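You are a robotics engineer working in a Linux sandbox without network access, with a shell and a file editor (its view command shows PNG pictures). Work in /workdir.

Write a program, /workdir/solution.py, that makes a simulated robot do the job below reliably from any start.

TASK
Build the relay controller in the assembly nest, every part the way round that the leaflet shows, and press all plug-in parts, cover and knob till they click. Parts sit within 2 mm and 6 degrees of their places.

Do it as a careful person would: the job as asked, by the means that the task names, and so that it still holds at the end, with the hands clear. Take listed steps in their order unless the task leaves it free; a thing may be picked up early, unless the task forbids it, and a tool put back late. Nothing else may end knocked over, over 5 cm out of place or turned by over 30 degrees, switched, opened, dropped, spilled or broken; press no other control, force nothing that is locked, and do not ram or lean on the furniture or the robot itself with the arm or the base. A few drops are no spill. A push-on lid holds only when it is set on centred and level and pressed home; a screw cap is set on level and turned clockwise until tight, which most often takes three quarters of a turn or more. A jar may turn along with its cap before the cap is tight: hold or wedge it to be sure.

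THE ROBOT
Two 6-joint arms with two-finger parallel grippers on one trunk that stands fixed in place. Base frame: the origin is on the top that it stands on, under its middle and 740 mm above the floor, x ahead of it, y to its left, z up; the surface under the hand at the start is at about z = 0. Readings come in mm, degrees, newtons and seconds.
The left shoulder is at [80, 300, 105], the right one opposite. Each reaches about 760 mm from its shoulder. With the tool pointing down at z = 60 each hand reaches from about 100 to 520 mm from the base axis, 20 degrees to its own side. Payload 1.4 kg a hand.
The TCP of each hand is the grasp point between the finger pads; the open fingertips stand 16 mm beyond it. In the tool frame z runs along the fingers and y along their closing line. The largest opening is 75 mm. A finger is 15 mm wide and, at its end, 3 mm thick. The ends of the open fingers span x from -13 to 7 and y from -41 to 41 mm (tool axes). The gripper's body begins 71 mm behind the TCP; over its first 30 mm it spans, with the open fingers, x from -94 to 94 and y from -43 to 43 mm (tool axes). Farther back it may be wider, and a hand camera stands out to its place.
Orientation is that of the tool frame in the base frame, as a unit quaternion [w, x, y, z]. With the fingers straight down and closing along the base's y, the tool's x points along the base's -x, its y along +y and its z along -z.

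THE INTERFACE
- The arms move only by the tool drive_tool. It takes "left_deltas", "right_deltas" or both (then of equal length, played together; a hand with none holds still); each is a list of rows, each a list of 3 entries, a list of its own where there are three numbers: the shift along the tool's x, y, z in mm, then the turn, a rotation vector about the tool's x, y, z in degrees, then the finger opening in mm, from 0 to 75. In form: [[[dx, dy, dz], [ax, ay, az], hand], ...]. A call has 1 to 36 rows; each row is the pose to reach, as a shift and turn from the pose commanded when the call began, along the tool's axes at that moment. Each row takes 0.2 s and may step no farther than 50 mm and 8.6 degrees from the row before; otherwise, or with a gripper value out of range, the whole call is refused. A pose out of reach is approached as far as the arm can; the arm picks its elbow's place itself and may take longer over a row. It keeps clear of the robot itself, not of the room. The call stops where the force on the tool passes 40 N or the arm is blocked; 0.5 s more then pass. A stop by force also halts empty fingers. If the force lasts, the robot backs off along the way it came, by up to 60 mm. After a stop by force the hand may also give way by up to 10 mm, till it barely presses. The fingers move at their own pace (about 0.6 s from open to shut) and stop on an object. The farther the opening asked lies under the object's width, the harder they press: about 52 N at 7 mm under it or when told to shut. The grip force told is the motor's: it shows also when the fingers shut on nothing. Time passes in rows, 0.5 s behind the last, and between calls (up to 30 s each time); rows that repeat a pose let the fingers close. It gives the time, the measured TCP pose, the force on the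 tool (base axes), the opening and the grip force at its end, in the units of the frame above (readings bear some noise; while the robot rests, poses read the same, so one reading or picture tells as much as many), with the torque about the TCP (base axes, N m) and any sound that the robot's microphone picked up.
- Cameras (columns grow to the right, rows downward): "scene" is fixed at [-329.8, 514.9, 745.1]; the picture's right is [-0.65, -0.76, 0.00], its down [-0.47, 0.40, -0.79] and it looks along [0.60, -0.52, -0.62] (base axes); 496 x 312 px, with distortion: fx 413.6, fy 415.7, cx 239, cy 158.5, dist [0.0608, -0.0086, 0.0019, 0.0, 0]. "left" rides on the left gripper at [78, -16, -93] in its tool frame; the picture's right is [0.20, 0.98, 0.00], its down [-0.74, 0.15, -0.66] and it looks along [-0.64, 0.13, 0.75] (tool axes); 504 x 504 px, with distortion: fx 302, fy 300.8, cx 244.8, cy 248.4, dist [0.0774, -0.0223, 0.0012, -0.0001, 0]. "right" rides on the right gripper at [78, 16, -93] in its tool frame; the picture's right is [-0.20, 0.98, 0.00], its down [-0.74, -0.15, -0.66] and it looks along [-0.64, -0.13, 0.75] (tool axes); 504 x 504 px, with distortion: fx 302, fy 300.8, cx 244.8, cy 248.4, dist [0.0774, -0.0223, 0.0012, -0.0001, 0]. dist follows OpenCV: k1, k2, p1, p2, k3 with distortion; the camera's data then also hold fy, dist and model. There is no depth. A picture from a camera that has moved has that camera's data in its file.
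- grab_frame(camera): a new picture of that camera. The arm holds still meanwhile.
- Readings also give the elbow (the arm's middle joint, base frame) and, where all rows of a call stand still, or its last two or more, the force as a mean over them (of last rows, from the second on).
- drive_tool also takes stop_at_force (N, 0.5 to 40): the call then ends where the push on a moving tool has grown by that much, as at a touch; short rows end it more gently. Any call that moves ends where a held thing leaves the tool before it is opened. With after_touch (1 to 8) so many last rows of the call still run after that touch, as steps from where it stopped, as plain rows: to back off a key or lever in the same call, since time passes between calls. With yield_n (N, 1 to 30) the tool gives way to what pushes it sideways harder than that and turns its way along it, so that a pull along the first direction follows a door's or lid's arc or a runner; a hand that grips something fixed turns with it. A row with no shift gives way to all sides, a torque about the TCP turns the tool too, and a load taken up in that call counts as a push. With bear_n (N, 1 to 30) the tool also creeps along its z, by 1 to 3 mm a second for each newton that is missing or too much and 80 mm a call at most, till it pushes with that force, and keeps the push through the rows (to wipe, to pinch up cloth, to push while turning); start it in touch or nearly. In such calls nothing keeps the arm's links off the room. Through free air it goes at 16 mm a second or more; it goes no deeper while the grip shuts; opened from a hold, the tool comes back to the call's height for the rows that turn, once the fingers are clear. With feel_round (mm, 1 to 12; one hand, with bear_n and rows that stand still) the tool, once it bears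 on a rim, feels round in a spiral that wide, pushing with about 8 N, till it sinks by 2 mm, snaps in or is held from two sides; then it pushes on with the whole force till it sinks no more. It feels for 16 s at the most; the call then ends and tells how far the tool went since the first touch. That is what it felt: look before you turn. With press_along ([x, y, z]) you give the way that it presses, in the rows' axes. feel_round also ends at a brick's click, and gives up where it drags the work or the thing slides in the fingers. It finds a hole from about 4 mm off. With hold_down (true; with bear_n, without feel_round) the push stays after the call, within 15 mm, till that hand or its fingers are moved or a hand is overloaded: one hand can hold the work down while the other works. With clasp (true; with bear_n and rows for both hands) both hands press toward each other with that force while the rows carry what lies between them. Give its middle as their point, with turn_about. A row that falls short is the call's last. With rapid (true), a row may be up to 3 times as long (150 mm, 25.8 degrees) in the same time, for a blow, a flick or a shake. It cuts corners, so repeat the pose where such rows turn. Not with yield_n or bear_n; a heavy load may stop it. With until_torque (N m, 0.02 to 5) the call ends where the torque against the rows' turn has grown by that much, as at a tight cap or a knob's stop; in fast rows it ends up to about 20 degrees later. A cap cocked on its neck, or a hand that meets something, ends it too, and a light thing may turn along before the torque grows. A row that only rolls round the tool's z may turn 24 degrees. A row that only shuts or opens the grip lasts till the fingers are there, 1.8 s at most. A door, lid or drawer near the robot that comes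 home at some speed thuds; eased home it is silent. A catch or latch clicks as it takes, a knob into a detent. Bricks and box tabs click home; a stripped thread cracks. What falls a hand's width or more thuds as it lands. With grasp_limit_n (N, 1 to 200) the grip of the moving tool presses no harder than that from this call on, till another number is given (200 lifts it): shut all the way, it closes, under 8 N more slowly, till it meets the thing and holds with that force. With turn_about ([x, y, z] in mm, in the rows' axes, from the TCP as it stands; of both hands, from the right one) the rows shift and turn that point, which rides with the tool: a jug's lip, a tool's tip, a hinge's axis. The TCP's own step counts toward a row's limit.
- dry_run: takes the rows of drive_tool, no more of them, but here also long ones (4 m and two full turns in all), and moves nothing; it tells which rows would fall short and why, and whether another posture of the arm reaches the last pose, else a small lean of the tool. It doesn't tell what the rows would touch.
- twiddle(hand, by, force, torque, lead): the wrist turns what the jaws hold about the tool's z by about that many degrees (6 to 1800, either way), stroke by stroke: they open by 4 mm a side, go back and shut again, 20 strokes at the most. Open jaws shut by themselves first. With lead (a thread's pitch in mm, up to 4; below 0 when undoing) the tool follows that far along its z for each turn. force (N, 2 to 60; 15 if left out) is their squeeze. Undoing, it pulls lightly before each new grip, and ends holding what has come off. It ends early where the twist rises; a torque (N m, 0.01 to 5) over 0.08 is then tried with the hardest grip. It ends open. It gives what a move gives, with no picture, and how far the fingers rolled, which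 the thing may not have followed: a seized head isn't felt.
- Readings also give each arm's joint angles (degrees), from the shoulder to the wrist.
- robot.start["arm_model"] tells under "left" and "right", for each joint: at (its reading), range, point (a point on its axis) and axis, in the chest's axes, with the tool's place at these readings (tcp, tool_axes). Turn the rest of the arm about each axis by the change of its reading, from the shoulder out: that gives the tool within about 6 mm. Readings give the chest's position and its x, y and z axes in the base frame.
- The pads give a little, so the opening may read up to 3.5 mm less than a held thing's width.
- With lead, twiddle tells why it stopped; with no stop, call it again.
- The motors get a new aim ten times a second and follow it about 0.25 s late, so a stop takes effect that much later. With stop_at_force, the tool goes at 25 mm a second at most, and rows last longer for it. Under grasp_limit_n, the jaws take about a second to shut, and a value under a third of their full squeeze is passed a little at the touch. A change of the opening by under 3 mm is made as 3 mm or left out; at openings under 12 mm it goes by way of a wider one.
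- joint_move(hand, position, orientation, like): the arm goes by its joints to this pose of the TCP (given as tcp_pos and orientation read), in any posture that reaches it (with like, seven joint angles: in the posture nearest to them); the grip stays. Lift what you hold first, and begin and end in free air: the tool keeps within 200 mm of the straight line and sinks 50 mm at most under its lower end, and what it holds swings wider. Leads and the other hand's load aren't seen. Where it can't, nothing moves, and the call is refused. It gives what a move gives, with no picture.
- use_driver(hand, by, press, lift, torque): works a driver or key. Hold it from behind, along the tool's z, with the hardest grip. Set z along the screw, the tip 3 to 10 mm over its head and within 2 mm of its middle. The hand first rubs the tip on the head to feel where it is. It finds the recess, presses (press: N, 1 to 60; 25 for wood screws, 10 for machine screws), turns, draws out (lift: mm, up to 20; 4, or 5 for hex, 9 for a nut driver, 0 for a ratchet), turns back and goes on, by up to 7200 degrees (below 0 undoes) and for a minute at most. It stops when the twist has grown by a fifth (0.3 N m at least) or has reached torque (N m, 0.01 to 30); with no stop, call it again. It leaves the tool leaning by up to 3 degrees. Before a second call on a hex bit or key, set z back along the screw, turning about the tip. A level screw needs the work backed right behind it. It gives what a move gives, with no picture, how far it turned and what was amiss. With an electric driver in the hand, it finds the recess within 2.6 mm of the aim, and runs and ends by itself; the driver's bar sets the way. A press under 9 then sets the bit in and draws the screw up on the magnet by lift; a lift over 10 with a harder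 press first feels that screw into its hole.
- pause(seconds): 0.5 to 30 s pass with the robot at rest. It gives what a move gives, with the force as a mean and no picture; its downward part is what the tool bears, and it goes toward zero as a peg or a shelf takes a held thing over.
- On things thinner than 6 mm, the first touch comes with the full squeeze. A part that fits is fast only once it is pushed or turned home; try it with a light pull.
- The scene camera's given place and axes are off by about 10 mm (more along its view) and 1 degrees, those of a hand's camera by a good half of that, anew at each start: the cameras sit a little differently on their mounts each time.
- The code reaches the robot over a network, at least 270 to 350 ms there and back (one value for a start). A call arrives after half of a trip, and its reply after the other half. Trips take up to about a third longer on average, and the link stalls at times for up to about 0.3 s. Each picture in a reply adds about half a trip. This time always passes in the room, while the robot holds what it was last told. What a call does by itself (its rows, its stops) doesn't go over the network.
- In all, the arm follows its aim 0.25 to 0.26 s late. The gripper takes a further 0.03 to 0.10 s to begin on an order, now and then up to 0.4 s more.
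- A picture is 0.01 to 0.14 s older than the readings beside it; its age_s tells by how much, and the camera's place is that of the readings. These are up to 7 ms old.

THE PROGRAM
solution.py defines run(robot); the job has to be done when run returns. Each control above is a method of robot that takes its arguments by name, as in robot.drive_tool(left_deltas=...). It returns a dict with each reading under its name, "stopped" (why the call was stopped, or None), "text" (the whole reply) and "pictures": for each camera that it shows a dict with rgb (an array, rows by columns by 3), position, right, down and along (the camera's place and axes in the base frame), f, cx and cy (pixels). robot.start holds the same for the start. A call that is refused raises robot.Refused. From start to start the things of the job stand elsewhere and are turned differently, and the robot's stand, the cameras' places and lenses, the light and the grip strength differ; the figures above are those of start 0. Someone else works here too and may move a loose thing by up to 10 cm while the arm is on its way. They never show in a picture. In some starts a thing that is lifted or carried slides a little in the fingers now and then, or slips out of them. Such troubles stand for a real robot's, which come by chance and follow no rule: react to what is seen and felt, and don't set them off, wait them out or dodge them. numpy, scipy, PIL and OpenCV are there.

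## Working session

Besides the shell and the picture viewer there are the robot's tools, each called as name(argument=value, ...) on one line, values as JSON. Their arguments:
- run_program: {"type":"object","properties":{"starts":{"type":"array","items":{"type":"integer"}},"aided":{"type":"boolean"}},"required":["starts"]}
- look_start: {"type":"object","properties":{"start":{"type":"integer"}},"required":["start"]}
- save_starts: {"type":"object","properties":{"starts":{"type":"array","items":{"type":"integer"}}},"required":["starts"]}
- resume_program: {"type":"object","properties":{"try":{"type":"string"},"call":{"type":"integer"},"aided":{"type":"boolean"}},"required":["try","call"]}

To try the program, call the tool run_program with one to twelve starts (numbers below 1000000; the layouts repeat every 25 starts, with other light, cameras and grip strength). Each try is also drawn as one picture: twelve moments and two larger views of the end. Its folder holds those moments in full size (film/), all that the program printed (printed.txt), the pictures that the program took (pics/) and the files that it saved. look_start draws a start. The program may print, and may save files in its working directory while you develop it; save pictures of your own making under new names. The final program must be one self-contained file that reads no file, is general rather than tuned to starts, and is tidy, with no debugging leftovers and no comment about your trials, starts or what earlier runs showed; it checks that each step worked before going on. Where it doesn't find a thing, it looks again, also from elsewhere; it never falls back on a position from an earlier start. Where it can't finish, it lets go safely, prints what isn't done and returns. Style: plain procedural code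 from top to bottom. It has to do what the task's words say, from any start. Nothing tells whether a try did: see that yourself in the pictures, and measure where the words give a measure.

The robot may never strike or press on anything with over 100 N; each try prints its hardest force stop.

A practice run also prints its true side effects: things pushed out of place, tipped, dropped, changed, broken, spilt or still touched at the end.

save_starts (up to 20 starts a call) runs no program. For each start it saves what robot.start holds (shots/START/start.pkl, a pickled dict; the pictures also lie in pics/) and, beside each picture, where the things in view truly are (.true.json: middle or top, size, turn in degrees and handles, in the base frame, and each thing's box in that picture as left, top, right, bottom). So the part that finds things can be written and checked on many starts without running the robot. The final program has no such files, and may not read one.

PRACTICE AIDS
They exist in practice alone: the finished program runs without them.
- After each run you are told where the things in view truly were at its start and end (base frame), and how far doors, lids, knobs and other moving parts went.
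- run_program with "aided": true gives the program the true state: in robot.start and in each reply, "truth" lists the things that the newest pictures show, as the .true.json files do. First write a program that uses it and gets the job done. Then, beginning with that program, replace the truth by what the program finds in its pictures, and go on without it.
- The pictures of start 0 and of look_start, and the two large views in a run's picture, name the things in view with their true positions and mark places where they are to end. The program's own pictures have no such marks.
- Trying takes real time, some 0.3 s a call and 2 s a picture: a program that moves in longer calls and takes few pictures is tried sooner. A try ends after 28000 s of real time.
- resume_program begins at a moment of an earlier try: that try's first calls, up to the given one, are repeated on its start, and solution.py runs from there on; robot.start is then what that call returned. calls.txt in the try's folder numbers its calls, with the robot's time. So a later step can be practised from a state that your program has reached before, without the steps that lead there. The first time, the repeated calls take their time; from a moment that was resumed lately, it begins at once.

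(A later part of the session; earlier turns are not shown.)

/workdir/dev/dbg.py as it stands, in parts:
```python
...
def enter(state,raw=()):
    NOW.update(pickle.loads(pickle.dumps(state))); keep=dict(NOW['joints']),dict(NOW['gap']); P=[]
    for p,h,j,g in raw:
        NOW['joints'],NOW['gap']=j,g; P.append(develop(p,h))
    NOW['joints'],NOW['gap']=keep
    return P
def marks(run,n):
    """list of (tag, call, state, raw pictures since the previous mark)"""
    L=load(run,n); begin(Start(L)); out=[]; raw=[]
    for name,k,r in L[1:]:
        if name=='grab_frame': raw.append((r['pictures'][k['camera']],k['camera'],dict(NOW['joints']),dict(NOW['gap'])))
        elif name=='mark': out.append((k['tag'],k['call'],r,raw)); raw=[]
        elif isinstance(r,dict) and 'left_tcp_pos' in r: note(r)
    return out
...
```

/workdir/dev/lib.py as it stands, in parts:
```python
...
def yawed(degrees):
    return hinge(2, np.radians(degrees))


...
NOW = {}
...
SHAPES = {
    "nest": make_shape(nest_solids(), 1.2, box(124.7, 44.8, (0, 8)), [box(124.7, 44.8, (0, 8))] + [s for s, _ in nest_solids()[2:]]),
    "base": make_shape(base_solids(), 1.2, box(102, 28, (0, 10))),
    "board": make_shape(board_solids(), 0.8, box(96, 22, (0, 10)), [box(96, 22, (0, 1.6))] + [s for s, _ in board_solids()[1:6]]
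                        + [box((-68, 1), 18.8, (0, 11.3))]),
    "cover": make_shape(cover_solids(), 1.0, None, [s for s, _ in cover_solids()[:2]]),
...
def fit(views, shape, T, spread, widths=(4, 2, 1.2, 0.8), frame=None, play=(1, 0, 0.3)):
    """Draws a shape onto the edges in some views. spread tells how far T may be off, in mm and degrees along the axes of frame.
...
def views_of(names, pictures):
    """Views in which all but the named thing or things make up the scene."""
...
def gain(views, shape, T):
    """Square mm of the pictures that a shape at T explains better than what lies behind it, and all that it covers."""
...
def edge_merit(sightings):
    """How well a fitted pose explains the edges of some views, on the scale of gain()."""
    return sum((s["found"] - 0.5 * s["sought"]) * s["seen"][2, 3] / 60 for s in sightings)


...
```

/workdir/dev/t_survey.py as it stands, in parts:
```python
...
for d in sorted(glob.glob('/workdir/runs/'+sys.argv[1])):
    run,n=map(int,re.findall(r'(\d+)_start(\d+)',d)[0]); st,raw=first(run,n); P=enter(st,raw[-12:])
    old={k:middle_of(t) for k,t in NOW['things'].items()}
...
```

View /workdir/v/a.png

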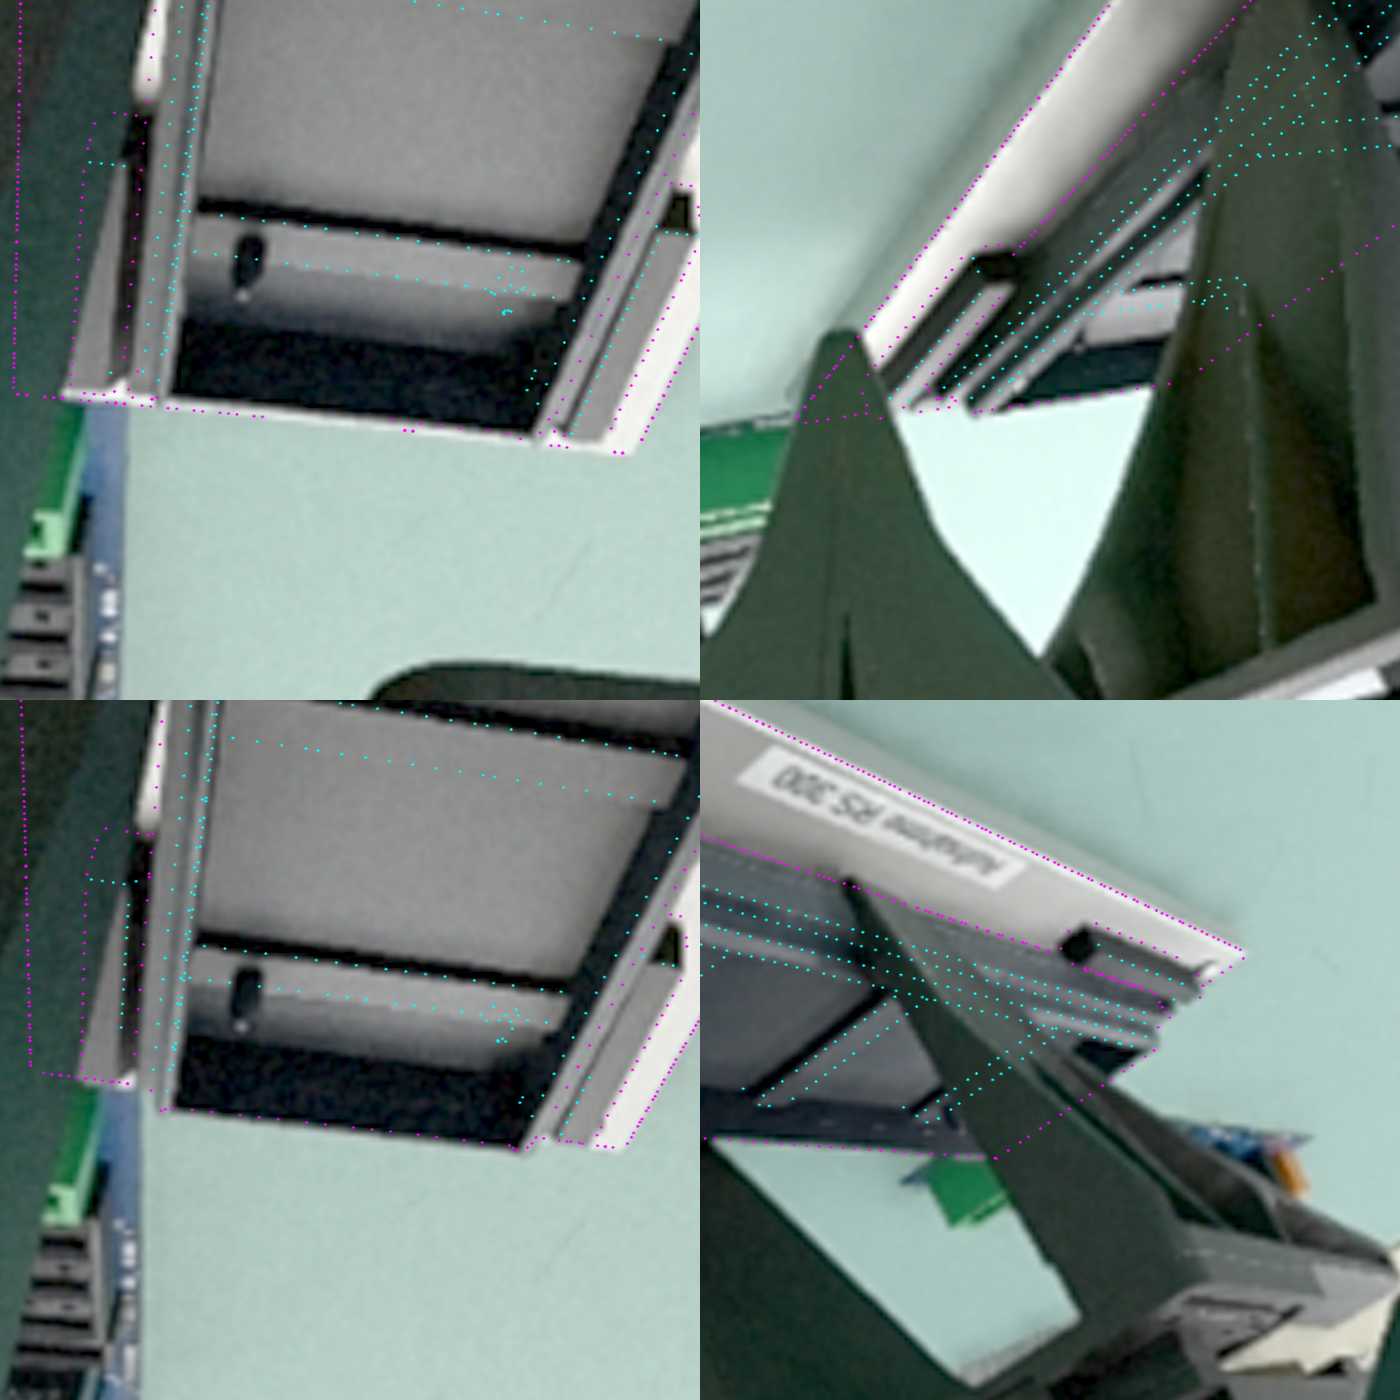

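```bash
cd /workdir; cat src/30_shapes.py; grep -h "  base [0-9]" runs/02[3-5]*/dbg.txt | awk '{print $4,$5,$7,$9}' | tr '\n' ';'
```

```text
# ---------------------------------------------------------------- shapes
# A shape is a set of coloured convex solids with its origin in the middle of its underside.
# Parts share the nest's axes: x along it, away from the yellow mark, and y away from its label.

COLOURS = {"mat": (135, 180, 172), "pale": (205, 205, 205), "dark": (45, 48, 55), "yellow": (230, 198, 55),
           "orange": (205, 120, 42), "red": (200, 55, 50), "teal": (45, 164, 170), "green": (65, 170, 104),
           "pcb": (40, 105, 85), "olive": (135, 155, 92), "blue": (25, 70, 130), "pink": (240, 178, 196),
           "hole": (5, 5, 5), "steel": (180, 185, 188), "digits": (60, 58, 62), "grey": (70, 78, 88)}
PAINTS = list(COLOURS)
PALETTE = np.array(list(COLOURS.values()), float)


def box(x, y, z):
    """Corners of a box; each extent is a pair, or one number for as much to both sides of zero."""
    return list(itertools.product(*[(-e, e) if np.isscalar(e) else e for e in (x, y, z)]))


def span(middle, half):
    return middle - half, middle + half


def drum(x, y, radius, z, sides=20):
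    angles = np.arange(sides) * 2 * np.pi / sides
    return [(x + radius * np.cos(a), y + radius * np.sin(a), height) for a in angles for height in z]


def patch(x, y, z):
    return box(x, y, (z - 0.1, z + 0.05))


def pin(half, y, top, tip=(1, 0.4, 1.5)):
    return box(half, y, (tip[2], top + 0.1)) + box(half - tip[0], (y[0] + tip[1], y[1] - tip[1]), (0, 0))


def ring(x, half_x, half_y, profile):
    """Four bars round a rectangle; the profile gives (distance in from the outside, height)."""
    return [bar for s in (-1, 1) for bar in (
        [(x + s * (half_x - d), y, z) for y in (-half_y, half_y) for d, z in profile],
        [(x + u, s * (half_y - d), z) for u in (-half_x, half_x) for d, z in profile])]


def nest_solids():
    stop = [(0, 8), (7.4, 8), (7.4, 15.3), (2.45, 15.3), (0, 12.8)]
    solids = [(box(124.7, 44.8, (7.9, 8)), "pale"), (patch((-123, -113), 8, 8), "yellow")]
    solids += [([(sx * x, sy * (28.6 + d), z) for x in (62, 110) for d, z in stop], "dark")
               for sx in (-1, 1) for sy in (-1, 1)]
    return solids + [([(sx * (102.6 + d), y, z) for y in ys for d, z in stop], "dark")
                     for sx, ys in ((1, (-28.6, 28.6)), (-1, (10, 28.6)), (-1, (-28.6, -10)))]


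def base_solids():
    bars = [box(102, 28, (0, 2))] + ring(0, 102, 28, [(0, 0), (5, 0), (5, 8.7), (0, 8.7)])
    bars += ring(0, 99.1, 25.1, [(0, 8.7), (0, 12.45), (2.1, 14), (2.1, 8.7)])
    bars += [box(span(x, 4), 23.1, (1, 6)) for x in (-74, -25, 25, 74)]
    bars += [drum(x, -16, 2, (1, 9.6), 8) + [(x, -16, 12)] for x in (-74, 74)]
    return [(bar, "grey") for bar in bars] + [(box((-110.7, -102), 7.7, (0.3, 5.4)), "yellow")]


def board_solids():
    solids = [(box(96, 22, (1.5, 1.6)), "blue"), (box(span(-88, 6), 16, (1.6, 18)), "green"),
              (box(span(88, 6), 12.5, (1.6, 18)), "orange"), (box(span(14.4, 10.8), 13.7, (1.6, 26.3)), "dark")]
    solids += [(box(span(x, 3.5), 15, (1.6, 22)), "dark") for x in (34, 62)]
    rim = [(0, 8), (2.2, 8), (2.2, 9.1), (0.3, 11.3), (0, 11.3)]
    for x, half_x, half_y, slot, ys in [(x, 9.1, 17.2, 4, (-10, 3, 10)) for x in RELAY_XS] + [(FUSE_X, 7.3, 18.8, 3, (-10, 10))]:
        solids += [(bar, "dark") for bar in [box(span(x, half_x), half_y, (1.6, 8))] + ring(x, half_x, half_y, rim)]
        solids += [(patch(span(x, slot), span(y, 1.2), 8), "hole") for y in ys]
    return solids


def cover_solids():
    solids = [(box(102, 28, (0, 13.75)), "pale"), (box(73, 28, (0, 38.3)), "pale"), (patch((-66, 22), 22, 38.3), "blue"),
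              (patch((30.3, 66.2), (0.6, 20.6), 38.3), "dark"), (drum(48, -12, 5.3, (38.2, 38.35), 16), "dark")]
    solids += [(patch(x, 17.3, 13.75), "dark") for x in ((80.6, 95.2), (-95.2, -80.6))]
    return solids + [(box(span(-62.8 + 6 * k, 1), 28.05, (16.8, 29.7)), "dark") for k in range(9)]


def relay_solids(paint):
    return ([(box(6.1, 14.3, (6.1, 29.8)), paint), (patch(6.05, (-13.6, -8.4), 29.8), "pale")]
            + [(pin(3.5, span(y, 0.75), 6), "steel") for y in (-10, 3, 10)])


def fuse_solids():
    return [(box(4.7, 16, (5.7, 27)), "red")] + [(pin(3, span(y, 0.5), 5.7), "steel") for y in (-10, 10)]


def plug_solids(paint, half, prongs, poles):
    solids = [(box(6.4, half, (8.2, 27)), paint)] + [(pin(3, y, 8.2, (0.6, 0.6, 1.2)), paint) for y in prongs]
    for y in (np.arange(poles) - (poles - 1) / 2) * 7.6:
        solids += [(box((6.3, 6.45), span(y, 2.5), (15.4, 20)), "hole"), (drum(0, y, 2.6, (26.9, 27.1), 10), "steel")]
    return solids


def display_solids():
    return [(box(20, 22, (8, 9.6)), "pcb"), (box(15.8, (3, 18.8), (9.6, 20.3)), "steel"), (patch(15.6, (3.2, 18.6), 20.3), "digits"),
            (box(6, (-18, -6), (9.6, 15.2)), "steel"), (drum(0, -12, 2.8, (15.2, 35), 12), "steel"),
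            (box(span(-14, 0.5), 12, (0, 8)), "dark"), (box(span(14, 0.5), 12, (0, 8)), "dark"),
            (box(20, 22, (7.98, 7.98)) + [(0, 0, 9)], "olive")]


def finger_solids(gap):
    sections = [[(x, gap / 2 + y, z) for x in (back, 6.7 - 0.5 * (z == 16)) for y in (inner, outer)]
                for z, back, inner, outer in FINGER]
    return [([(x, s * y, z) for x, y, z in a + b], "dark") for a, b in zip(sections, sections[1:]) for s in (-1, 1)]


def hull(points):
    """The planes and the edges of the convex solid round some points."""
    shell = ConvexHull(points)
    planes, face = np.unique(np.round(shell.equations, 5) + 0.0, axis=0, return_inverse=True)
    edges = {tuple(sorted(np.delete(corners, k))) for i, corners in enumerate(shell.simplices) for k in range(3)
             if face[i] != face[shell.neighbors[i, k]]}
    return planes, shell.points[np.array(sorted(edges))]


def make_bulk(clouds, step=12.0, padding=0.0):
    """Tables for keeping some convex clouds of points clear of others, by padding at least."""
    clouds = [np.array(cloud, float) for cloud in clouds]
    corners, skin = np.vstack(clouds), []
    for shell in map(ConvexHull, clouds):
        for triangle in shell.points[shell.simplices]:
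            count = int(np.ptp(triangle, axis=0).max() / step * 1.5) + 1
            i, j = np.tril_indices(count + 1)
            skin.append(np.column_stack([count - i, i - j, j]) / count @ triangle)
    skin = np.vstack(skin)
    skin = np.vstack([corners, skin[np.unique(np.round(skin / step), axis=0, return_index=True)[1]]])
    middle = (corners.min(0) + corners.max(0)) / 2
    return dict(clouds=clouds, planes=np.array([np.resize(hull(cloud)[0], (12, 4)) for cloud in clouds]) - (0, 0, 0, padding),
                skin=np.vstack([skin.T, np.ones(len(skin))]), middle=np.append(middle, 1), padding=padding,
                radius=np.linalg.norm(corners - middle, axis=1).max() + padding)


def make_shape(solids, step, body=None, bulk=None):
    """Tables for drawing a shape, for finding it in pictures and for keeping clear of it.

    body is the box that its outline follows; bulk are simpler solids to keep clear of.
    """
    corners = np.vstack([points for points, _ in solids])
    body = corners if body is None else np.array(body, float)
    low, high = body.min(0), body.max(0)
    hulls = [hull(np.array(points, float)) for points, _ in solids]
    shape = dict(planes=np.array([np.vstack([planes] + [(0, 0, 0, -1)] * (24 - len(planes))) for planes, _ in hulls]),
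                 paint=np.array([PAINTS.index(paint) for _, paint in solids]), middle=(low + high) / 2, half=(high - low) / 2,
                 corners=np.array(box(*zip(corners.min(0), corners.max(0)))), radius=np.linalg.norm(high - low) / 2)
    shape["bulk"] = make_bulk([shape["corners"]] if bulk is None else bulk, 12 * step)
    dots = []
    for a, b in np.vstack([edges for _, edges in hulls]):
        length = np.linalg.norm(b - a)
        count = max(1, int(length / step))
        along = (np.arange(count)[:, None] + 0.5) / count
        dots.append(np.hstack([a + (b - a) * along, np.tile((b - a) / length, (count, 1)), np.minimum(along, 1 - along) * length]))
    shape["dots"] = np.vstack(dots)
    return shape


def joined(members):
    """One shape, for fitting only, of several (shape, pose)."""
    dots = [np.hstack([moved(T, shape["dots"][:, :3]), shape["dots"][:, 3:6] @ T[:3, :3].T, shape["dots"][:, 6:]]) for shape, T in members]
    return dict(planes=np.vstack([shape["planes"] @ inverse(T) for shape, T in members]), dots=np.vstack(dots),
                paint=np.concatenate([shape["paint"] for shape, _ in members]), middle=np.zeros(3))


# Finger sections in the tool frame: z, x of the sloping back, and y of the inner and outer face.
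FINGER = [(16, -4.4, 0.1, 2.4), (14, -6, 0, 3.1), (0, -18.6, 0.1, 5.5), (-11.5, -28.9, 0.8, 7.6),
          (-30, -45.6, 1.9, 15.4), (-50, -68, 3.1, 23.8), (-62, -94, 4.5, 25)]
RELAY_XS, FUSE_X = (-59, -41, -23), -6.5
LEAFLET = [(x, y, z) for x in (-210, 210) for y, z in ((-96.5, 0), (38, 265), (40, 264), (-94.5, 0))]

SHAPES = {
    "nest": make_shape(nest_solids(), 1.2, box(124.7, 44.8, (0, 8)), [box(124.7, 44.8, (0, 8))] + [s for s, _ in nest_solids()[2:]]),
    "base": make_shape(base_solids(), 1.2, box(102, 28, (0, 10))),
    "board": make_shape(board_solids(), 0.8, box(96, 22, (0, 10)), [box(96, 22, (0, 1.6))] + [s for s, _ in board_solids()[1:6]]
                        + [box((-68, 1), 18.8, (0, 11.3))]),
    "cover": make_shape(cover_solids(), 1.0, None, [s for s, _ in cover_solids()[:2]]),
    "yellow relay": make_shape(relay_solids("yellow"), 0.5, box(6.25, 14.5, (6, 30))),
    "teal relay": make_shape(relay_solids("teal"), 0.5, box(6.25, 14.5, (6, 30))),
    "fuse": make_shape(fuse_solids(), 0.5, box(4.7, 16, (5.7, 27))),
    "orange plug": make_shape(plug_solids("orange", 12, [(-10, -3.7), (-0.6, 9.8)], 3), 0.5),
    "green plug": make_shape(plug_solids("green", 15.5, [(-13.3, -6.9), (-3.9, 13.4)], 4), 0.5),
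    "display": make_shape(display_solids(), 0.5, box(20, 22, (8, 12)), [box(20, 22, (0, 9.6)), box(15.8, (3, 18.8), (9, 20.3)),
                                                                        box(3, span(-12, 3), (9, 35))]),
    "knob": make_shape([(drum(0, 0, 9.65, (0, 15.7)), "dark"), (drum(0, 0, 7.75, (15.6, 15.8)), "pale")], 0.5, None,
                       [drum(0, 0, 10, (0, 15.8), 10)]),
    "tray": make_shape([(box(88, 56, (0, 14)), "pale"), (patch(85, 53, 14), "pink")], 2.0),
    "bin": make_shape([(box(75, 55, (0, 60)), "dark")], 2.0),
    "leaflet": make_shape([(LEAFLET, "pale")], 3.0, None, [[(x, y - 5, z) for x, y, z in LEAFLET] + box(210, (0, 96.5), (0, 0))]),
}
PALM = make_shape([(box((-94, 7), 41, (-84, -64)), "dark"), (drum(-44, 0, 31, (-170, -84), 10), "dark")], 20)
FINGER_SHAPES = {}


def finger_shape(gap):
    gap = -1.4 if gap < 0.5 else round(gap * 4) / 4
    if gap not in FINGER_SHAPES:
        shape = make_shape(finger_solids(gap), 0.7, None, [box(1, 1, 1)])
        shape["dots"] = shape["dots"][(shape["dots"][:, 2] > -46) & (shape["dots"][:, 0] > -42)]
        FINGER_SHAPES[gap] = shape
    return FINGER_SHAPES[gap]
1 left 0.87 146;2 left 0.84 97;1 left 0.80 148;2 left 0.76 206;1 left 0.71 127;2 left 0.75 450;1 left 0.81 23;2 left 0.84 95;1 left 0.80 146;2 left 0.85 401;1 left 0.85 377;2 left 0.79 34;1 right 0.87 28;2 right 0.85 60;1 right 0.84 455;2 right 0.83 89;1 left 0.86 49;2 right 0.86 179;1 right 0.84 164;2 right 0.81 106;1 right 0.83 98;2 right 0.72 248;1 left 0.82 290;2 right 0.85 377;1 right 0.83 151;2 right 0.76 270;1 right 0.84 403;2 right 0.79 310;1 left 0.84 182;2 left 0.85 231;1 left 0.80 102;2 left 0.83 99;1 left 0.85 320;2 left 0.80 28;3 left 0.83 431;1 left 0.86 115;2 left 0.86 563;1 left 0.74 33;2 left 0.85 131;1 left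 0.70 110;2 left 0.76 376;1 left 0.87 58;2 left 0.85 290;1 left 0.71 368;2 left 0.84 238;1 right 0.53 142;2 right 0.83 234;1 left 0.75 39;2 left 0.86 52;1 right 0.85 331;2 right 0.83 236;1 right 0.84 87;2 right 0.83 529;1 left 0.86 241;2 left 0.87 258;1 left 0.77 172;2 left 0.71 248;1 left 0.83 55;2 left 0.87 156;1 left 0.57 22;2 right 0.86 216;1 right 0.88 145;2 left 0.79 168;1 right 0.84 104;2 right 0.88 214;1 left 0.87 29;2 left 0.76 190;1 left 0.82 143;2 left 0.86 219;1 left 0.77 22;2 left 0.82 329;1 left 0.87 1;2 left 0.85 106;1 left 0.74 298;2 left 0.83 239;
```

```bash
cd /workdir; cat src/40_vision.py
```

```text
# ---------------------------------------------------------------- seeing
# A picture is the robot's dict with a few more entries. A scene is a list of (shape, pose).

def project(picture, points):
    """Pixels of points given in the camera's frame."""
    depth = np.maximum(points[..., 2], 1)
    x, y = points[..., 0] / depth, points[..., 1] / depth
    k1, k2, p1, p2 = picture["dist"][:4]
    r = np.minimum(x * x + y * y, 2.0)
    gain = 1 + k1 * r + k2 * r * r
    return np.stack([picture["f"] * (x * gain + 2 * p1 * x * y + p2 * (r + 2 * x * x)) + picture["cx"],
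                     picture["fy"] * (y * gain + p1 * (r + 2 * y * y) + 2 * p2 * x * y) + picture["cy"]], -1)


def rays(picture, pixels):
    """Directions in the camera's frame, with z = 1, of some pixels."""
    lens = np.array([[picture["f"], 0, picture["cx"]], [0, picture["fy"], picture["cy"]], [0, 0, 1]])
    flat = cv2.undistortPoints(np.array(pixels, float).reshape(-1, 1, 2), lens, np.array(picture["dist"], float))[:, 0]
    return np.column_stack([flat, np.ones(len(flat))])


def camera_pose(picture):
    return tool_pose(picture["hand"], picture["joints"]) @ camera_seat(picture["hand"])


def cast(scene, directions):
    """Depth, paint, face normal and scene index of what rays meet; the scene is in the camera's frame."""
    count = len(directions)
    nearness, paint = np.full(count, 1e-6, np.float32), np.zeros(count, int)
    normal, owner = np.zeros((count, 3)), np.full(count, -1)
    columns = directions.T.astype(np.float32)
    for index, (shape, T) in enumerate(scene):
        planes = shape["planes"] @ inverse(T)
        scaled = (planes[..., :3] / -planes[..., 3:]).astype(np.float32)
        front, solids = planes[..., 3] > 0, np.arange(len(planes))[:, None]
        sides = []
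        for side, filler in ((front, 9), (~front & planes[..., :3].any(2), -9)):
            order = np.argsort(~side, 1, "stable")[:, :max(1, side.sum(1).max())]
            rows = np.where(side[solids, order, None], scaled[solids, order], np.float32([0, 0, filler]))
            sides.append((order, (rows.reshape(-1, 3) @ columns).reshape(*order.shape, count)))
        enter = sides[0][1].min(1)
        enter[(enter < sides[1][1].max(1)) | (enter > 1)] = 0
        hit = np.flatnonzero(enter.max(0) > nearness)
        solid = enter[:, hit].argmax(0)
        nearness[hit], owner[hit], paint[hit] = enter[solid, hit], index, shape["paint"][solid]
        normal[hit] = planes[solid, sides[0][0][solid, sides[0][1][solid, :, hit].argmin(1)], :3]
    return 1 / nearness, paint, normal, owner


def overlapping(picture, scene, pixels):
    """Those members of a scene in the camera's frame that may show among some pixels."""
    low, high = pixels.min(0) - 6, pixels.max(0) + 6
    kept = []
    for shape, T in scene:
        corners = moved(T, shape["corners"])
        outline = project(picture, corners)
        if corners[:, 2].max() > 0 and (corners[:, 2].min() < 10 or (outline.max(0) > low).all() and (outline.min(0) < high).all()):
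            kept.append((shape, T))
    return kept


def edge_samples(picture, shape, T, others):
    """Points on those edges of a shape that should show, with the change across each of colour and of tint alone."""
    dots = shape["dots"]
    points, tangents = moved(T, dots[:, :3]), dots[:, 3:6] @ T[:3, :3].T
    pixels = project(picture, points)
    along = project(picture, points + 0.1 * tangents) - pixels
    scale = np.linalg.norm(along, axis=1) * 10
    inside = (points[:, 2] > 20) & (pixels > 4).all(1) & (pixels < np.array(picture["rgb"].shape[1::-1]) - 5).all(1)
    run = np.cumsum(inside * scale * np.linalg.norm(np.diff(dots[:, :3], axis=0, prepend=0), axis=1).clip(0, 3))
    spaced = np.diff(run // max(2.5, run[-1] / 2500), prepend=-1) > 0
    index = np.flatnonzero(inside & spaced & (dots[:, 6] * scale > 0.9))
    index = index[~picture["covered"][pixels[index, 1].astype(int), pixels[index, 0].astype(int)]]
    if len(index) < 6:
        return None
    scene = [(shape, T)] + overlapping(picture, others, pixels[index])
    index = index[cast(scene, points[index] / points[index, 2:])[0] > points[index, 2] - 0.25]
    if len(index) < 6:
        return None
    across = unit(along[index])[:, ::-1] * (-1, 1)
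    sight, aside = points[index] / points[index, 2:], np.column_stack([across, np.zeros(len(index))]) / picture["f"]
    (depth_a, paint_a, normal_a, owner_a), (depth_b, paint_b, normal_b, owner_b) = (cast(scene, sight + s * aside) for s in (-0.4, 0.4))
    coloured = paint_a != paint_b
    folded = ((normal_a * normal_b).sum(1) < 0.85) | (np.abs(depth_a - depth_b) > 2.5)
    width = np.where(coloured, 1.4, 3.0)[:, None]
    alone = (cast(scene, sight - width * aside)[1] == paint_a) & (cast(scene, sight + width * aside)[1] == paint_b)
    keep = (coloured | folded) & alone & ((owner_a == 0) | (owner_b == 0))
    if keep.sum() < 6:
        return None
    change = PALETTE[paint_b[keep]] - PALETTE[paint_a[keep]]
    tint = change - change.mean(1, keepdims=True)
    return dict(points=dots[index[keep], :3], pixels=pixels[index[keep]], across=across[keep], coloured=coloured[keep],
                changes=np.stack([unit(change), 1.3 * unit(tint) * (np.linalg.norm(tint, axis=1, keepdims=True) > 25)], 2))


def find_edges(picture, samples, reach):
    """Adds to each sample the offsets and strengths of the best edges within reach pixels across it."""
    offsets = np.arange(-reach - 1, reach + 1.01, 0.5)
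    line = samples["pixels"][:, None] + samples["across"][:, None] * offsets[:, None]
    along = samples["across"][:, None, ::-1] * (1, -1)
    profile = sum(cv2.remap(picture["colour"], (line + k * along).astype(np.float32), None, cv2.INTER_CUBIC,
                            borderMode=cv2.BORDER_REPLICATE) for k in (-1, 0, 1)) / 3
    slope = (profile[:, 3:] + profile[:, 2:-1] - profile[:, 1:-2] - profile[:, :-3]) / 2
    offsets = (offsets[3:] + offsets[:-3]) / 2
    score = np.where(samples["coloured"][:, None], (slope @ samples["changes"]).max(2), np.linalg.norm(slope, axis=2))
    middle = score[:, 1:-1]
    peaks = np.where((middle > score[:, :-2]) & (middle >= score[:, 2:]) & (middle > 2), middle, 0)
    best, row = np.argsort(-peaks, 1)[:, :4], np.arange(len(peaks))[:, None]
    a, b, c = score[row, best], score[row, best + 1], score[row, best + 2]
    samples["offsets"] = offsets[best + 1] + 0.5 * np.clip(0.5 * (a - c) / np.minimum(a - 2 * b + c, -1e-6), -0.5, 0.5)
    strength = peaks[row, best]
    samples["strength"] = strength / (strength.max(1, keepdims=True) + 1e-6) * strength / (strength + 8)


def match_edges(samples, expected, width):
    """For each sample, the offset of the edge that it most likely belongs to, and how sure that is."""
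    weights = samples["strength"] * np.exp(-0.5 * ((samples["offsets"] - expected[:, None]) / width) ** 2)
    total = weights.sum(1)
    return (weights * samples["offsets"]).sum(1) / (total + 1e-12), total / (total + 0.1)


def edge_term(view, shape, frame, local, width, play, signs=(1,)):
    """What a view, a (picture, camera pose, scene of other things), tells of a shape at frame @ local; None if it doesn't show.

    play is how far the shape may seem off in this view alone: mm in any direction, mm along the line of sight, and degrees.
    signs tell how each of the unknown twists of frame moves the shape in this view.
    """
    picture, camera, others = view
    back = inverse(camera)
    carrier = back @ frame
    samples = edge_samples(picture, shape, carrier @ local, [(s, back @ P) for s, P in others])
    if samples is None:
        return None
    find_edges(picture, samples, int(2.5 * width + 1))
    points = moved(local, samples["points"])
    seen = moved(carrier, points)
    pull = np.column_stack([samples["across"], -(samples["across"] * seen[:, :2]).sum(1) / seen[:, 2]])
    pull = pull * picture["f"] / seen[:, 2:] @ carrier[:3, :3]
    sight = np.append(unit(inverse(carrier)[:3, 3]), (0, 0, 0)) * play[1]
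    return dict(picture=picture, seen=carrier, local=local, samples=samples, slopes=np.hstack([pull, np.cross(points, pull)]),
                play=np.diag(variances([play[0]] * 3 + [play[2]] * 3)) + np.outer(sight, sight), mixing=np.kron(signs, np.eye(6)),
                step=np.zeros(6), before=np.zeros(6))


def best_step(terms, stiffness, state, width):
    """The step of the unknown twists, which now stand at state, that draws all terms' shapes best onto their edges."""
    for narrow in np.linspace(width, 0.55 * width, 5):
        matrix, vector = stiffness, -stiffness @ state
        for term in terms:
            slopes = term["slopes"]
            target, weight = match_edges(term["samples"], slopes @ term["step"], narrow)
            weight = weight * np.where(term["samples"]["coloured"], 1, 0.5) / (4 * max(narrow, 0.6) ** 2)
            term["matrix"], term["vector"] = slopes.T @ (slopes * weight[:, None]), slopes.T @ (weight * target)
            soften = np.linalg.inv(np.eye(6) + term["matrix"] @ term["play"])
            term["firm"], term["pull"] = soften @ term["matrix"], soften @ (term["vector"] + term["matrix"] @ term["before"])
            matrix, vector = matrix + term["mixing"].T @ term["firm"] @ term["mixing"], vector + term["mixing"].T @ term["pull"]
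        step = np.linalg.solve(matrix, vector)
        for term in terms:
            term["offset"] = term["play"] @ (term["pull"] - term["firm"] @ term["mixing"] @ step)
            term["step"] = term["mixing"] @ step + term["offset"] - term["before"]
    return step


def sighting_of(term):
    """What is kept of a term: its equations, and how many of the sought edge points were found."""
    found = match_edges(term["samples"], term["slopes"] @ term["step"], 0.6)[1][term["samples"]["coloured"]]
    return dict({key: term[key] for key in ("view", "seen", "local", "matrix", "vector")}, found=found.sum(), sought=len(found) + 3,
                hand=term["picture"]["hand"], joints=term["picture"]["joints"])


def share_found(sightings):
    return sum(s["found"] for s in sightings) / max(1, sum(s["sought"] for s in sightings))


def least_share(sightings):
    """The share of the edges that were found in the worst of those views that show enough of them."""
    return min([s["found"] / s["sought"] for s in sightings if s["sought"] > 18], default=share_found(sightings))


def fit(views, shape, T, spread, widths=(4, 2, 1.2, 0.8), frame=None, play=(1, 0, 0.3)):
    """Draws a shape onto the edges in some views. spread tells how far T may be off, in mm and degrees along the axes of frame.

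    Gives the pose, the share of the edges that were found, and a sighting for each view that shows the shape.
    """
    frame = pose(None, moved(T, shape["middle"])) if frame is None else frame
    local, state, offsets = inverse(frame) @ T, np.zeros(6), np.zeros((len(views), 6))
    for width in widths:
        terms = [edge_term(view, shape, frame @ twist(state) @ twist(offset), local, width, play if len(views) > 1 else (0, 0, 0))
                 for view, offset in zip(views, offsets)]
        terms = [dict(term, view=k, before=offsets[k].copy()) for k, term in enumerate(terms) if term]
        if not terms:
            return T, 0.0, []
        state = untwist(twist(state) @ twist(best_step(terms, np.diag(1 / variances(spread)), state, width)))
        for term in terms:
            offsets[term["view"]] = term["offset"]
    sightings = [sighting_of(term) for term in terms]
    return frame @ twist(state) @ local, share_found(sightings), sightings


# Ranges of hue (degrees), saturation and brightness of each paint, once the colours are balanced on the mat.
TINTS = {"mat": (152, 190, 0.115, 0.4, 65, 235), "pale": (-99, 399, -1, 0.13, 95, 999), "dark": (-99, 399, -1, 2, -99, 92),
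         "yellow": (39, 62, 0.3, 2, 70, 999), "orange": (11, 38, 0.35, 2, 50, 999), "red": (-14, 10, 0.4, 2, 50, 999),
         "teal": (175, 192, 0.41, 2, 55, 999), "green": (115, 155, 0.37, 2, 40, 999), "pcb": (154, 174, 0.38, 2, 40, 220),
         "olive": (66, 102, 0.22, 2, 55, 999), "blue": (196, 226, 0.36, 2, 52, 999), "pink": (-45, -6, 0.1, 0.4, 110, 999),
         "grey": (190, 270, -1, 0.4, -99, 160)}


def tint_table():
    """For 64 levels of red, green and blue: the odds, from 0 to 255, of each paint."""
    levels = np.arange(64, dtype=np.float32) * 5 + 2.5
    hue, saturation, value = cv2.cvtColor(np.array(np.meshgrid(levels, levels, levels, indexing="ij")).reshape(3, 1, -1).T.copy(),
                                          cv2.COLOR_RGB2HSV)[:, 0].T
    odds = np.ones((len(hue), len(PAINTS)))
    for paint, ranges in TINTS.items():
        for k, (level, soft) in enumerate([((hue + 60) % 360 - 60, 6), (saturation, 0.07), (value, 40)]):
            odds[:, PAINTS.index(paint)] *= np.clip(np.minimum(level - ranges[2 * k], ranges[2 * k + 1] - level) / soft + 0.5, 0, 1)
    odds[:, PAINTS.index("dark")] *= 1 - 0.7 * odds[:, 3:10].max(1)
    odds[:, PAINTS.index("grey")] = odds[:, [PAINTS.index("grey"), PAINTS.index("dark")]].max(1)
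    odds[:, PAINTS.index("hole")] = odds[:, PAINTS.index("dark")]
    odds[:, PAINTS.index("steel")] = odds[:, PAINTS.index("digits")] = np.maximum(1 - odds[:, 3:12].max(1) - 0.7 * odds[:, 0], 0)
    return (odds * 255).astype(np.uint8)


TINT_TABLE = tint_table()


def outline_mask(picture, placed, grow=0):
    """The pixels covered by some (bulk, pose in the world)."""
    mask = np.zeros(picture["rgb"].shape[:2], np.uint8)
    back = inverse(camera_pose(picture))
    for bulk, T in placed:
        x, y, z = (back @ T @ bulk["middle"])[:3]
        for cloud in bulk["clouds"] if max(abs(x), abs(y)) - z < 1.5 * bulk["radius"] else []:
            points = moved(back @ T, cloud)
            if points[:, 2].min() < 40:
                points = np.vstack([(points[::3, None] + (points - points[::3, None]) * part).reshape(-1, 3) for part in (0.25, 0.5, 0.75, 1)])
            points = points[(points[:, 2] > 15) & (np.abs(points[:, :2]).max(1) < 3 * points[:, 2])]
            if len(points):
                cv2.fillConvexPoly(mask, cv2.convexHull(project(picture, points).round().astype(np.int32)), 1)
    return cv2.dilate(mask, np.ones((2 * grow + 1, 2 * grow + 1), np.uint8)) > 0


def cover_robot(picture):
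    """Marks where the robot shows in a picture: all of it as hidden, and as covered but for its fingers and what lies behind a held thing."""
    back = inverse(camera_pose(picture))
    depth = min([(back @ tool_pose(hand))[2, 3] for hand in NOW["held"]], default=np.inf)
    seen, covering = [], [(FIXTURES, np.eye(4))]
    for hand, (q, gap) in picture["hands"].items():
        frames = true_chain(hand, q)
        gripper = gripper_bulks(hand, frames[-1], gap)
        body = gripper[4:5] + link_bulks(frames)[:4] if hand == picture["hand"] else gripper[4:] + link_bulks(frames)
        seen += gripper[:4] + body
        covering += [(bulk, T) for bulk, T in body if (back @ T @ bulk["middle"])[2] < depth]
    picture["covered"] = outline_mask(picture, covering, 2)
    picture["robot"] = picture["hidden"] = picture["covered"] | outline_mask(picture, seen, 3)


def develop(picture, hand):
    """Adds the joint angles at a picture, its colours balanced on the mat, and the odds of each paint."""
    flange = pose(nearest_rotation(np.column_stack([picture[key] for key in ("right", "down", "along")])), picture["position"])
    colour = picture["rgb"].astype(np.float32)
    red, green, blue = colour[::4, ::4].reshape(-1, 3).T
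    mat = (red > 0.62 * green) & (red < 0.86 * green) & (blue > 0.87 * green) & (blue < 1.06 * green) & (green > 80)
    if mat.mean() > 0.04:
        NOW["balance"][hand] = PALETTE[0] / np.median([red[mat], green[mat], blue[mat]], 1)
    colour *= NOW["balance"][hand].astype(np.float32)
    levels = np.minimum(cv2.GaussianBlur(colour, (3, 3), 0.6) // 5, 63).astype(int)
    joints = dict(NOW["joints"], **{hand: unchain(hand, flange @ inverse(MOUNT[hand]), slack=1)})
    picture = dict(picture, hand=hand, joints=joints[hand], hands={h: (joints[h], NOW["gap"][h]) for h in SIDE},
                   colour=colour, odds=TINT_TABLE[levels @ (4096, 64, 1)])
    picture["ground"] = picture["odds"][..., 0]
    cover_robot(picture)
    return picture


def snap(hand):
    return develop(NOW["robot"].grab_frame(camera=hand)["pictures"][hand], hand)


def add_patches(kind):
    """Points on a shape's faces with their paints, and points that lie just outside its outline."""
    shape, chance = SHAPES[kind], np.random.default_rng(0)
    found = []
    for direction in unit(np.array(box(1, 1.1, 1.2) + [(0.1, 0, 1), (1, 0.1, 0), (-1, 0.1, 0)])):
        eye = pose(Rotation.align_vectors([-direction], [(0, 0, 1)])[0].as_matrix(), shape["middle"] + 20 * shape["radius"] * direction)
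        aims = moved(inverse(eye), chance.uniform(shape["corners"][0], shape["corners"][-1], (300, 3)))
        depth, paint, normal, owner = cast([(shape, inverse(eye))], aims / aims[:, 2:])
        rows = np.column_stack([moved(eye, aims / aims[:, 2:] * depth[:, None]), normal @ eye[:3, :3].T, paint])
        found.append(rows[(owner == 0) & ((rows[:, 5] > -0.5) | (kind in UPSET_TELLTALES))])
    found = np.vstack(found)
    found = found[(found[:, 6] != PAINTS.index("steel")) | (kind == "display")]
    weight = np.bincount(found[:, 6].astype(int))[found[:, 6].astype(int)] ** -0.5
    shape["patches"] = found[chance.choice(len(found), 80 if kind in UPSET_TELLTALES else 60, replace=False, p=weight / weight.sum())]
    gap, halo = 1.5 + 0.04 * shape["radius"], []
    for axis, a, b in itertools.product(range(3), (-1, 1), (-1, 1)):
        first, second = np.eye(3)[(axis + 1) % 3] * a, np.eye(3)[(axis + 2) % 3] * b
        number = int(1.5 + 7 * shape["half"][axis] / shape["radius"])
        for along in (np.arange(number) + 0.5) / number * 2 - 1:
            halo.append([*(shape["middle"] + (first + second) * (shape["half"] + gap) + np.eye(3)[axis] * along * shape["half"]), *first, *second])
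    shape["halo"] = np.array(halo)


def likeness(pictures, shape, poses):
    """From -1 to 1: how well the colours in some pictures agree with a shape at each of several poses."""
    patches, halo = shape["patches"], shape["halo"]
    points = np.vstack([patches[:, :3], halo[:, :3]]).T.astype(np.float32)
    paints, inner = patches[:, 6].astype(int), len(patches)
    main = np.bincount(paints).argmax()
    total, trust = np.zeros(len(poses)), np.zeros(len(poses))
    for picture in pictures:
        local = (inverse(camera_pose(picture)) @ poses).astype(np.float32)
        middle = local[:, :3, :3] @ shape["middle"] + local[:, :3, 3]
        near = np.flatnonzero((np.abs(middle[:, :2]).max(1) < 0.85 * middle[:, 2] + shape["radius"]) & (middle[:, 2] > 20))
        R = local[near, :3, :3]
        seen = (R @ points).transpose(0, 2, 1) + local[near, None, :3, 3]
        pixels = (project(picture, seen) + 0.5).astype(np.int32)
        column, row = pixels[..., 0].clip(0, 503), pixels[..., 1].clip(0, 503)
        shown = (column == pixels[..., 0]) & (row == pixels[..., 1]) & (seen[..., 2] > 15) & ~picture["hidden"][row, column]
        eye = unit(-(middle[near, None] @ R)[:, 0])
        facing = np.clip(eye @ patches[:, 3:6].T * 2.5 - 0.25, 0, 1)
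        edge = (eye @ halo[:, 3:6].T) * (eye @ halo[:, 6:].T) < 0
        odds = picture["odds"]
        inside = odds[row[:, :inner], column[:, :inner], paints] / 127.5 - 1
        outside = (picture["ground"][row[:, inner:], column[:, inner:]] - odds[row[:, inner:], column[:, inner:], main].astype(float)) / 255
        score, share = 0, 1
        for value, weight, known, part in [(inside, facing, shown[:, :inner], 0.6), (outside, edge, shown[:, inner:], 0.4)]:
            score = score + part * (value * weight * known).sum(1) / ((weight * known).sum(1) + 1e-6)
            share = share * (weight * known).sum(1) / (weight.sum(1) + 1e-6)
        total[near] += score * share * (2 + score) ** 2
        trust[near] += share * (2 + score) ** 2
    return total / np.maximum(trust + 0.6, 5.0)


def support(spots, kind):
    """The height of what a thing would lie on at some spots: the nest, the tray or the mat."""
    heights = np.zeros(len(spots))
    for thing in [NOW["things"][name] for name in ("nest", "tray") if name in NOW["things"] and name != kind]:
        inside = (SHAPES[thing["kind"]]["half"] - np.abs(moved(inverse(thing["pose"]), spots[:, :3])))[:, :2].min(1)
        heights += np.clip(0.5 + inside / 20, 0, 1) * 2 * SHAPES[thing["kind"]]["half"][2]
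    return heights


def hunt(pictures, kind, near=None, slack=(4, 4), tries=3000, keep=30, upset=None):
    """Likely poses of a thing that is at rest, the best first, with their likeness.

    near is a (place, radius) to search in; slack lets the height and the tilt differ, in mm and degrees.
    The search starts from the patches of a telltale paint; with upset, from those of that paint on the thing fallen over.
    """
    shape, chance = SHAPES[kind], NOW["chance"]
    paint = PAINTS.index(upset or TELLTALE[kind])
    rests = RESTS[kind] + RESTS[kind][:2] * 4 if kind in TOPPLERS else RESTS[kind][1:] if upset else RESTS[kind][:1]
    rests = np.array(rests)[chance.integers(len(rests), size=tries)]
    marks = shape["patches"][shape["patches"][:, 6] == paint][:, :3]
    marks = (rests[:, :3, :3] @ marks[chance.integers(len(marks), size=tries), :, None])[..., 0] + rests[:, :3, 3]
    sights = [np.zeros((0, 7))]
    for picture in pictures:
        _, blobs, stats, _ = cv2.connectedComponentsWithStats(((picture["odds"][..., paint] > 140) & ~picture["hidden"]).astype(np.uint8))
        rows, columns = np.nonzero(blobs)
        area = stats[blobs[rows, columns], cv2.CC_STAT_AREA]
        pick = chance.permutation(np.flatnonzero(area > 5))[:20000]
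        if len(pick):
            camera = camera_pose(picture)
            directions = rays(picture, np.column_stack([columns[pick], rows[pick]])) @ camera[:3, :3].T
            sights.append(np.column_stack([np.tile(camera[:3, 3], (len(pick), 1)), directions, area[pick] ** -0.6 * len(area) / len(pick)]))
    sights = np.vstack(sights)
    ground = sights[:, :2] + sights[:, 3:5] * (marks[:, 2].mean() - sights[:, 2:3]) / np.minimum(sights[:, 5:6], -1e-3)
    centre, radius = near or ((350, 0), 900)
    sights = sights[np.linalg.norm(ground - centre[:2], axis=1) < radius + shape["radius"]]
    if not len(sights):
        return []
    sights = sights[chance.choice(len(sights), tries, p=sights[:, 6] / sights[:, 6].sum())]
    states = np.zeros((tries, 6))
    for _ in range(2):
        spots = sights[:, :3] + sights[:, 3:6] * (marks[:, 2:] + states[:, 2:3] - sights[:, 2:3]) / sights[:, 5:6]
        states[:, 2] = support(spots, kind)
    middles = rests[:, :3, :3] @ shape["middle"] + rests[:, :3, 3]
    states[:, 5] = chance.uniform(-np.pi, np.pi, tries)
    states[:, :2] = (spots + Rotation.from_rotvec(states[:, 3:]).apply(middles - marks))[:, :2]

    def rate(states, rests):
        poses = np.tile(np.eye(4), (len(states), 1, 1))
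        poses[:, :3, :3] = Rotation.from_euler("xyz", states[:, 3:]).as_matrix() @ rests[:, :3, :3]
        poses[:, :3, 3] = states[:, :3] - poses[:, :3, :3] @ shape["middle"]
        poses[:, 2, 3] += rests[:, 2, :3] @ shape["middle"] + rests[:, 2, 3]
        strain = ((states[:, 2] - support(states, kind)) / slack[0]) ** 2 + (np.degrees(states[:, 3:5]) ** 2).sum(1) / slack[1] ** 2
        strain += 3 * (np.abs(rests[:, 2, 0]) < 0.5) if kind in TOPPLERS else 6 * bool(upset)
        return poses, likeness(pictures, shape, poses) - 0.02 * strain - (np.linalg.norm(states[:, :2] - centre[:2], axis=1) > radius)

    best = np.argsort(-rate(states, rests)[1])[:keep]
    states, rests = states[best], rests[best]
    stride = 2.5 + 0.04 * shape["radius"]
    scale = np.array([stride, stride, slack[0] / 2, *np.radians([slack[1] / 2] * 2), 1.2 * stride / shape["radius"]])
    for size in (1.5, 1, 0.7, 0.5, 0.3):
        tried = states[:, None] + chance.normal(size=(len(states), 20, 6)) * scale * size * (np.arange(20) > 0)[:, None]
        poses, scores = rate(tried.reshape(-1, 6), np.repeat(rests, 20, 0))
        best = scores.reshape(-1, 20).argmax(1) + 20 * np.arange(len(states))
        states, poses, scores = tried.reshape(-1, 6)[best], poses[best], scores[best]
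    likely = []
    for k in np.argsort(-scores):
        if all(mm > 0.3 * shape["radius"] or degrees > 25 for mm, degrees in (apart(poses[k], T) for T, _ in likely)):
            likely.append((poses[k], scores[k]))
    return likely


TELLTALE = {"nest": "dark", "base": "grey", "board": "blue", "cover": "blue", "yellow relay": "yellow", "teal relay": "teal",
            "fuse": "red", "orange plug": "orange", "green plug": "green", "display": "pcb", "knob": "pale", "tray": "pink",
            "bin": "dark", "leaflet": "pale"}
UPSET_TELLTALES = {"knob": ["dark"], "display": ["pcb", "olive"], "cover": ["pale"]}
TOPPLERS = ("yellow relay", "teal relay", "fuse", "orange plug", "green plug")

# The poses in which each kind of thing can rest on the mat, the usual ones first. The topplers can't stand on their pins.
FACES = [hinge(0, np.radians(angle)) for angle in (0, 90, 180, 270)] + [pitched(-90), pitched(90)]
TURNS = dict({kind: FACES[::-1] for kind in TOPPLERS}, knob=FACES, cover=FACES[:4],
             display=[hinge(0, np.radians(angle)) for angle in (0, 106, -153, -107, -38)] + [pitched(angle) for angle in (55, -55, 120, -120)])
RESTS = {kind: [raised(T, -moved(T, shape["dots"][:, :3])[:, 2].min()) for T in TURNS.get(kind, FACES[:1])] for kind, shape in SHAPES.items()}
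for each in SHAPES:
    add_patches(each)
SHAPES["leaflet"].update(
    patches=np.array([(x, -96.5 + 0.5075 * z, z, 0, -0.89, 0.45, PAINTS.index("pale")) for z in (3, 9, 20, 45) for x in np.linspace(-205, 205, 21)]),
    halo=np.array([(x, y, 0, 0, 0, 1, 0, 0, -1) for x, y in [*itertools.product(np.linspace(-205, 205, 15), (-102, -115)),
                                                           *itertools.product((-230, -217, 217, 230), (-98, -92, -86, -80))]]))
```

```bash
cd /workdir/dev; ls ../runs | tr '\n' ' '; cat > t_basedir.py <<'E'
from dbg import *
import glob,re
for d in sorted(glob.glob('../runs/02[345]_start*')):
    run,n=map(int,re.findall(r'(\d+)_start(\d+)',d)[0])
    try: M=marks(run,n)
    except Exception as e: print(d,'no',e); continue
    for tag,c,st,raw in M:
        if tag=='plan base':
            P=enter(st,raw[-2:]); T=NOW['things']['base']['pose']; sh=SHAPES['base']; out=[]
            for v in views_of('base',P):
                # per picture refit, then exact flip
                Tf,q,s=fit([v],sh,T,(3,3,3,1,1,1),(3,1.8,1.2,0.8))
                F=Tf@yawed(180)
                e=[edge_merit(fit([v],sh,X,(.01,)*6,(0.8,))[2]) for X in (Tf,F)]
                out.append('%5.0f %5.0f'%(gain([v],sh,Tf)[0]-gain([v],sh,F)[0],e[0]-e[1]))
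            print(run,n,c,' | '.join(out))
E
python t_basedir.py
```

```text
002_start1 004_start0 005_start0 006_start0 007_start25 008_start25 009_start25 010_start25 010_start31 011_start0 011_start1 011_start10 011_start12 011_start16 011_start2 011_start21 011_start3 011_start4 011_start5 011_start8 011_start9 012_start0 012_start12 012_start8 012_start9 013_start1 013_start11 013_start4 013_start6 014_start1 015_start1 016_start1 016_start11 016_start15 016_start20 016_start22 016_start6 017_start1 017_start11 017_start15 017_start20 018_start1 018_start11 018_start15 018_start20 018_start22 018_start6 019_start17 019_start3 019_start9 020_start101 020_start102 020_start111 020_start115 020_start120 020_start122 021_start200 021_start202 021_start203 021_start209 021_start215 021_start222 022_start303 022_start305 022_start309 022_start312 022_start315 022_start317 023_start9 024_start403 024_start404 024_start407 024_start408 024_start409 024_start410 024_start413 024_start414 024_start417 024_start418 024_start423 024_start424 025_start501 025_start503 025_start506 025_start509 025_start511 025_start514 025_start516 025_start517 025_start519 025_start520 025_start521 025_start523 026_start408 026_start409 026_start417 026_start503 026_start509 026_start521 027_start501 027_start511 027_start513 027_start519 027_start520 027_start522 028_start501 028_start511 028_start513 028_start519 028_start520 028_start522 029_start513 ../runs/023_start9 no [Errno 2] No such file or directory: '/workdir/runs/023_start9/log.pkl'
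24 403 82   139    44 |     0   -12
24 404 32   116    30 |    46    19
24 407 26    45    67 |   232    32
24 408 62    46   -11 |    93   -10
24 409 45    70     2 |   181    19
24 410 67    93    -0 |     0     9
24 413 47     0   -18 |    46    10
24 413 64   116    -9 |    13     7
24 413 82   185    13 |    93     6
24 413 97   132    -8 |    10    14
24 413 114   139   -14 |    13     4
24 413 132   209    13 |    93   -13
24 413 147   116   -19 |     0     3
24 413 163   129   -19 |    23     5
24 414 46   162    20 |    23    15
24 417 63   128    41 |     0   -16
24 418 28     0     5 |   348    38
24 423 63    46     8 |    45    16
24 424 46   116     5 |   209    36
25 501 26    70    16 |   162    29
25 503 82     0    10 |   139    33
25 506 67    46   -11 |     0     9
25 509 50   209    22 |    40   -15
25 511 26   116    29 |   291    76
25 514 47   162    30 |    46    -4
25 516 26   178    24 |     0    15
25 517 62    93    -0 |    93    20
25 519 46    23     0 |   212    26
25 520 72   139    31 |    67     4
25 521 26   -67   -13 |     0    -8
25 521 193    70    21 |   131    37
25 521 210    70    -2 |   117    13
25 523 63    23     5 |   185    -6
```

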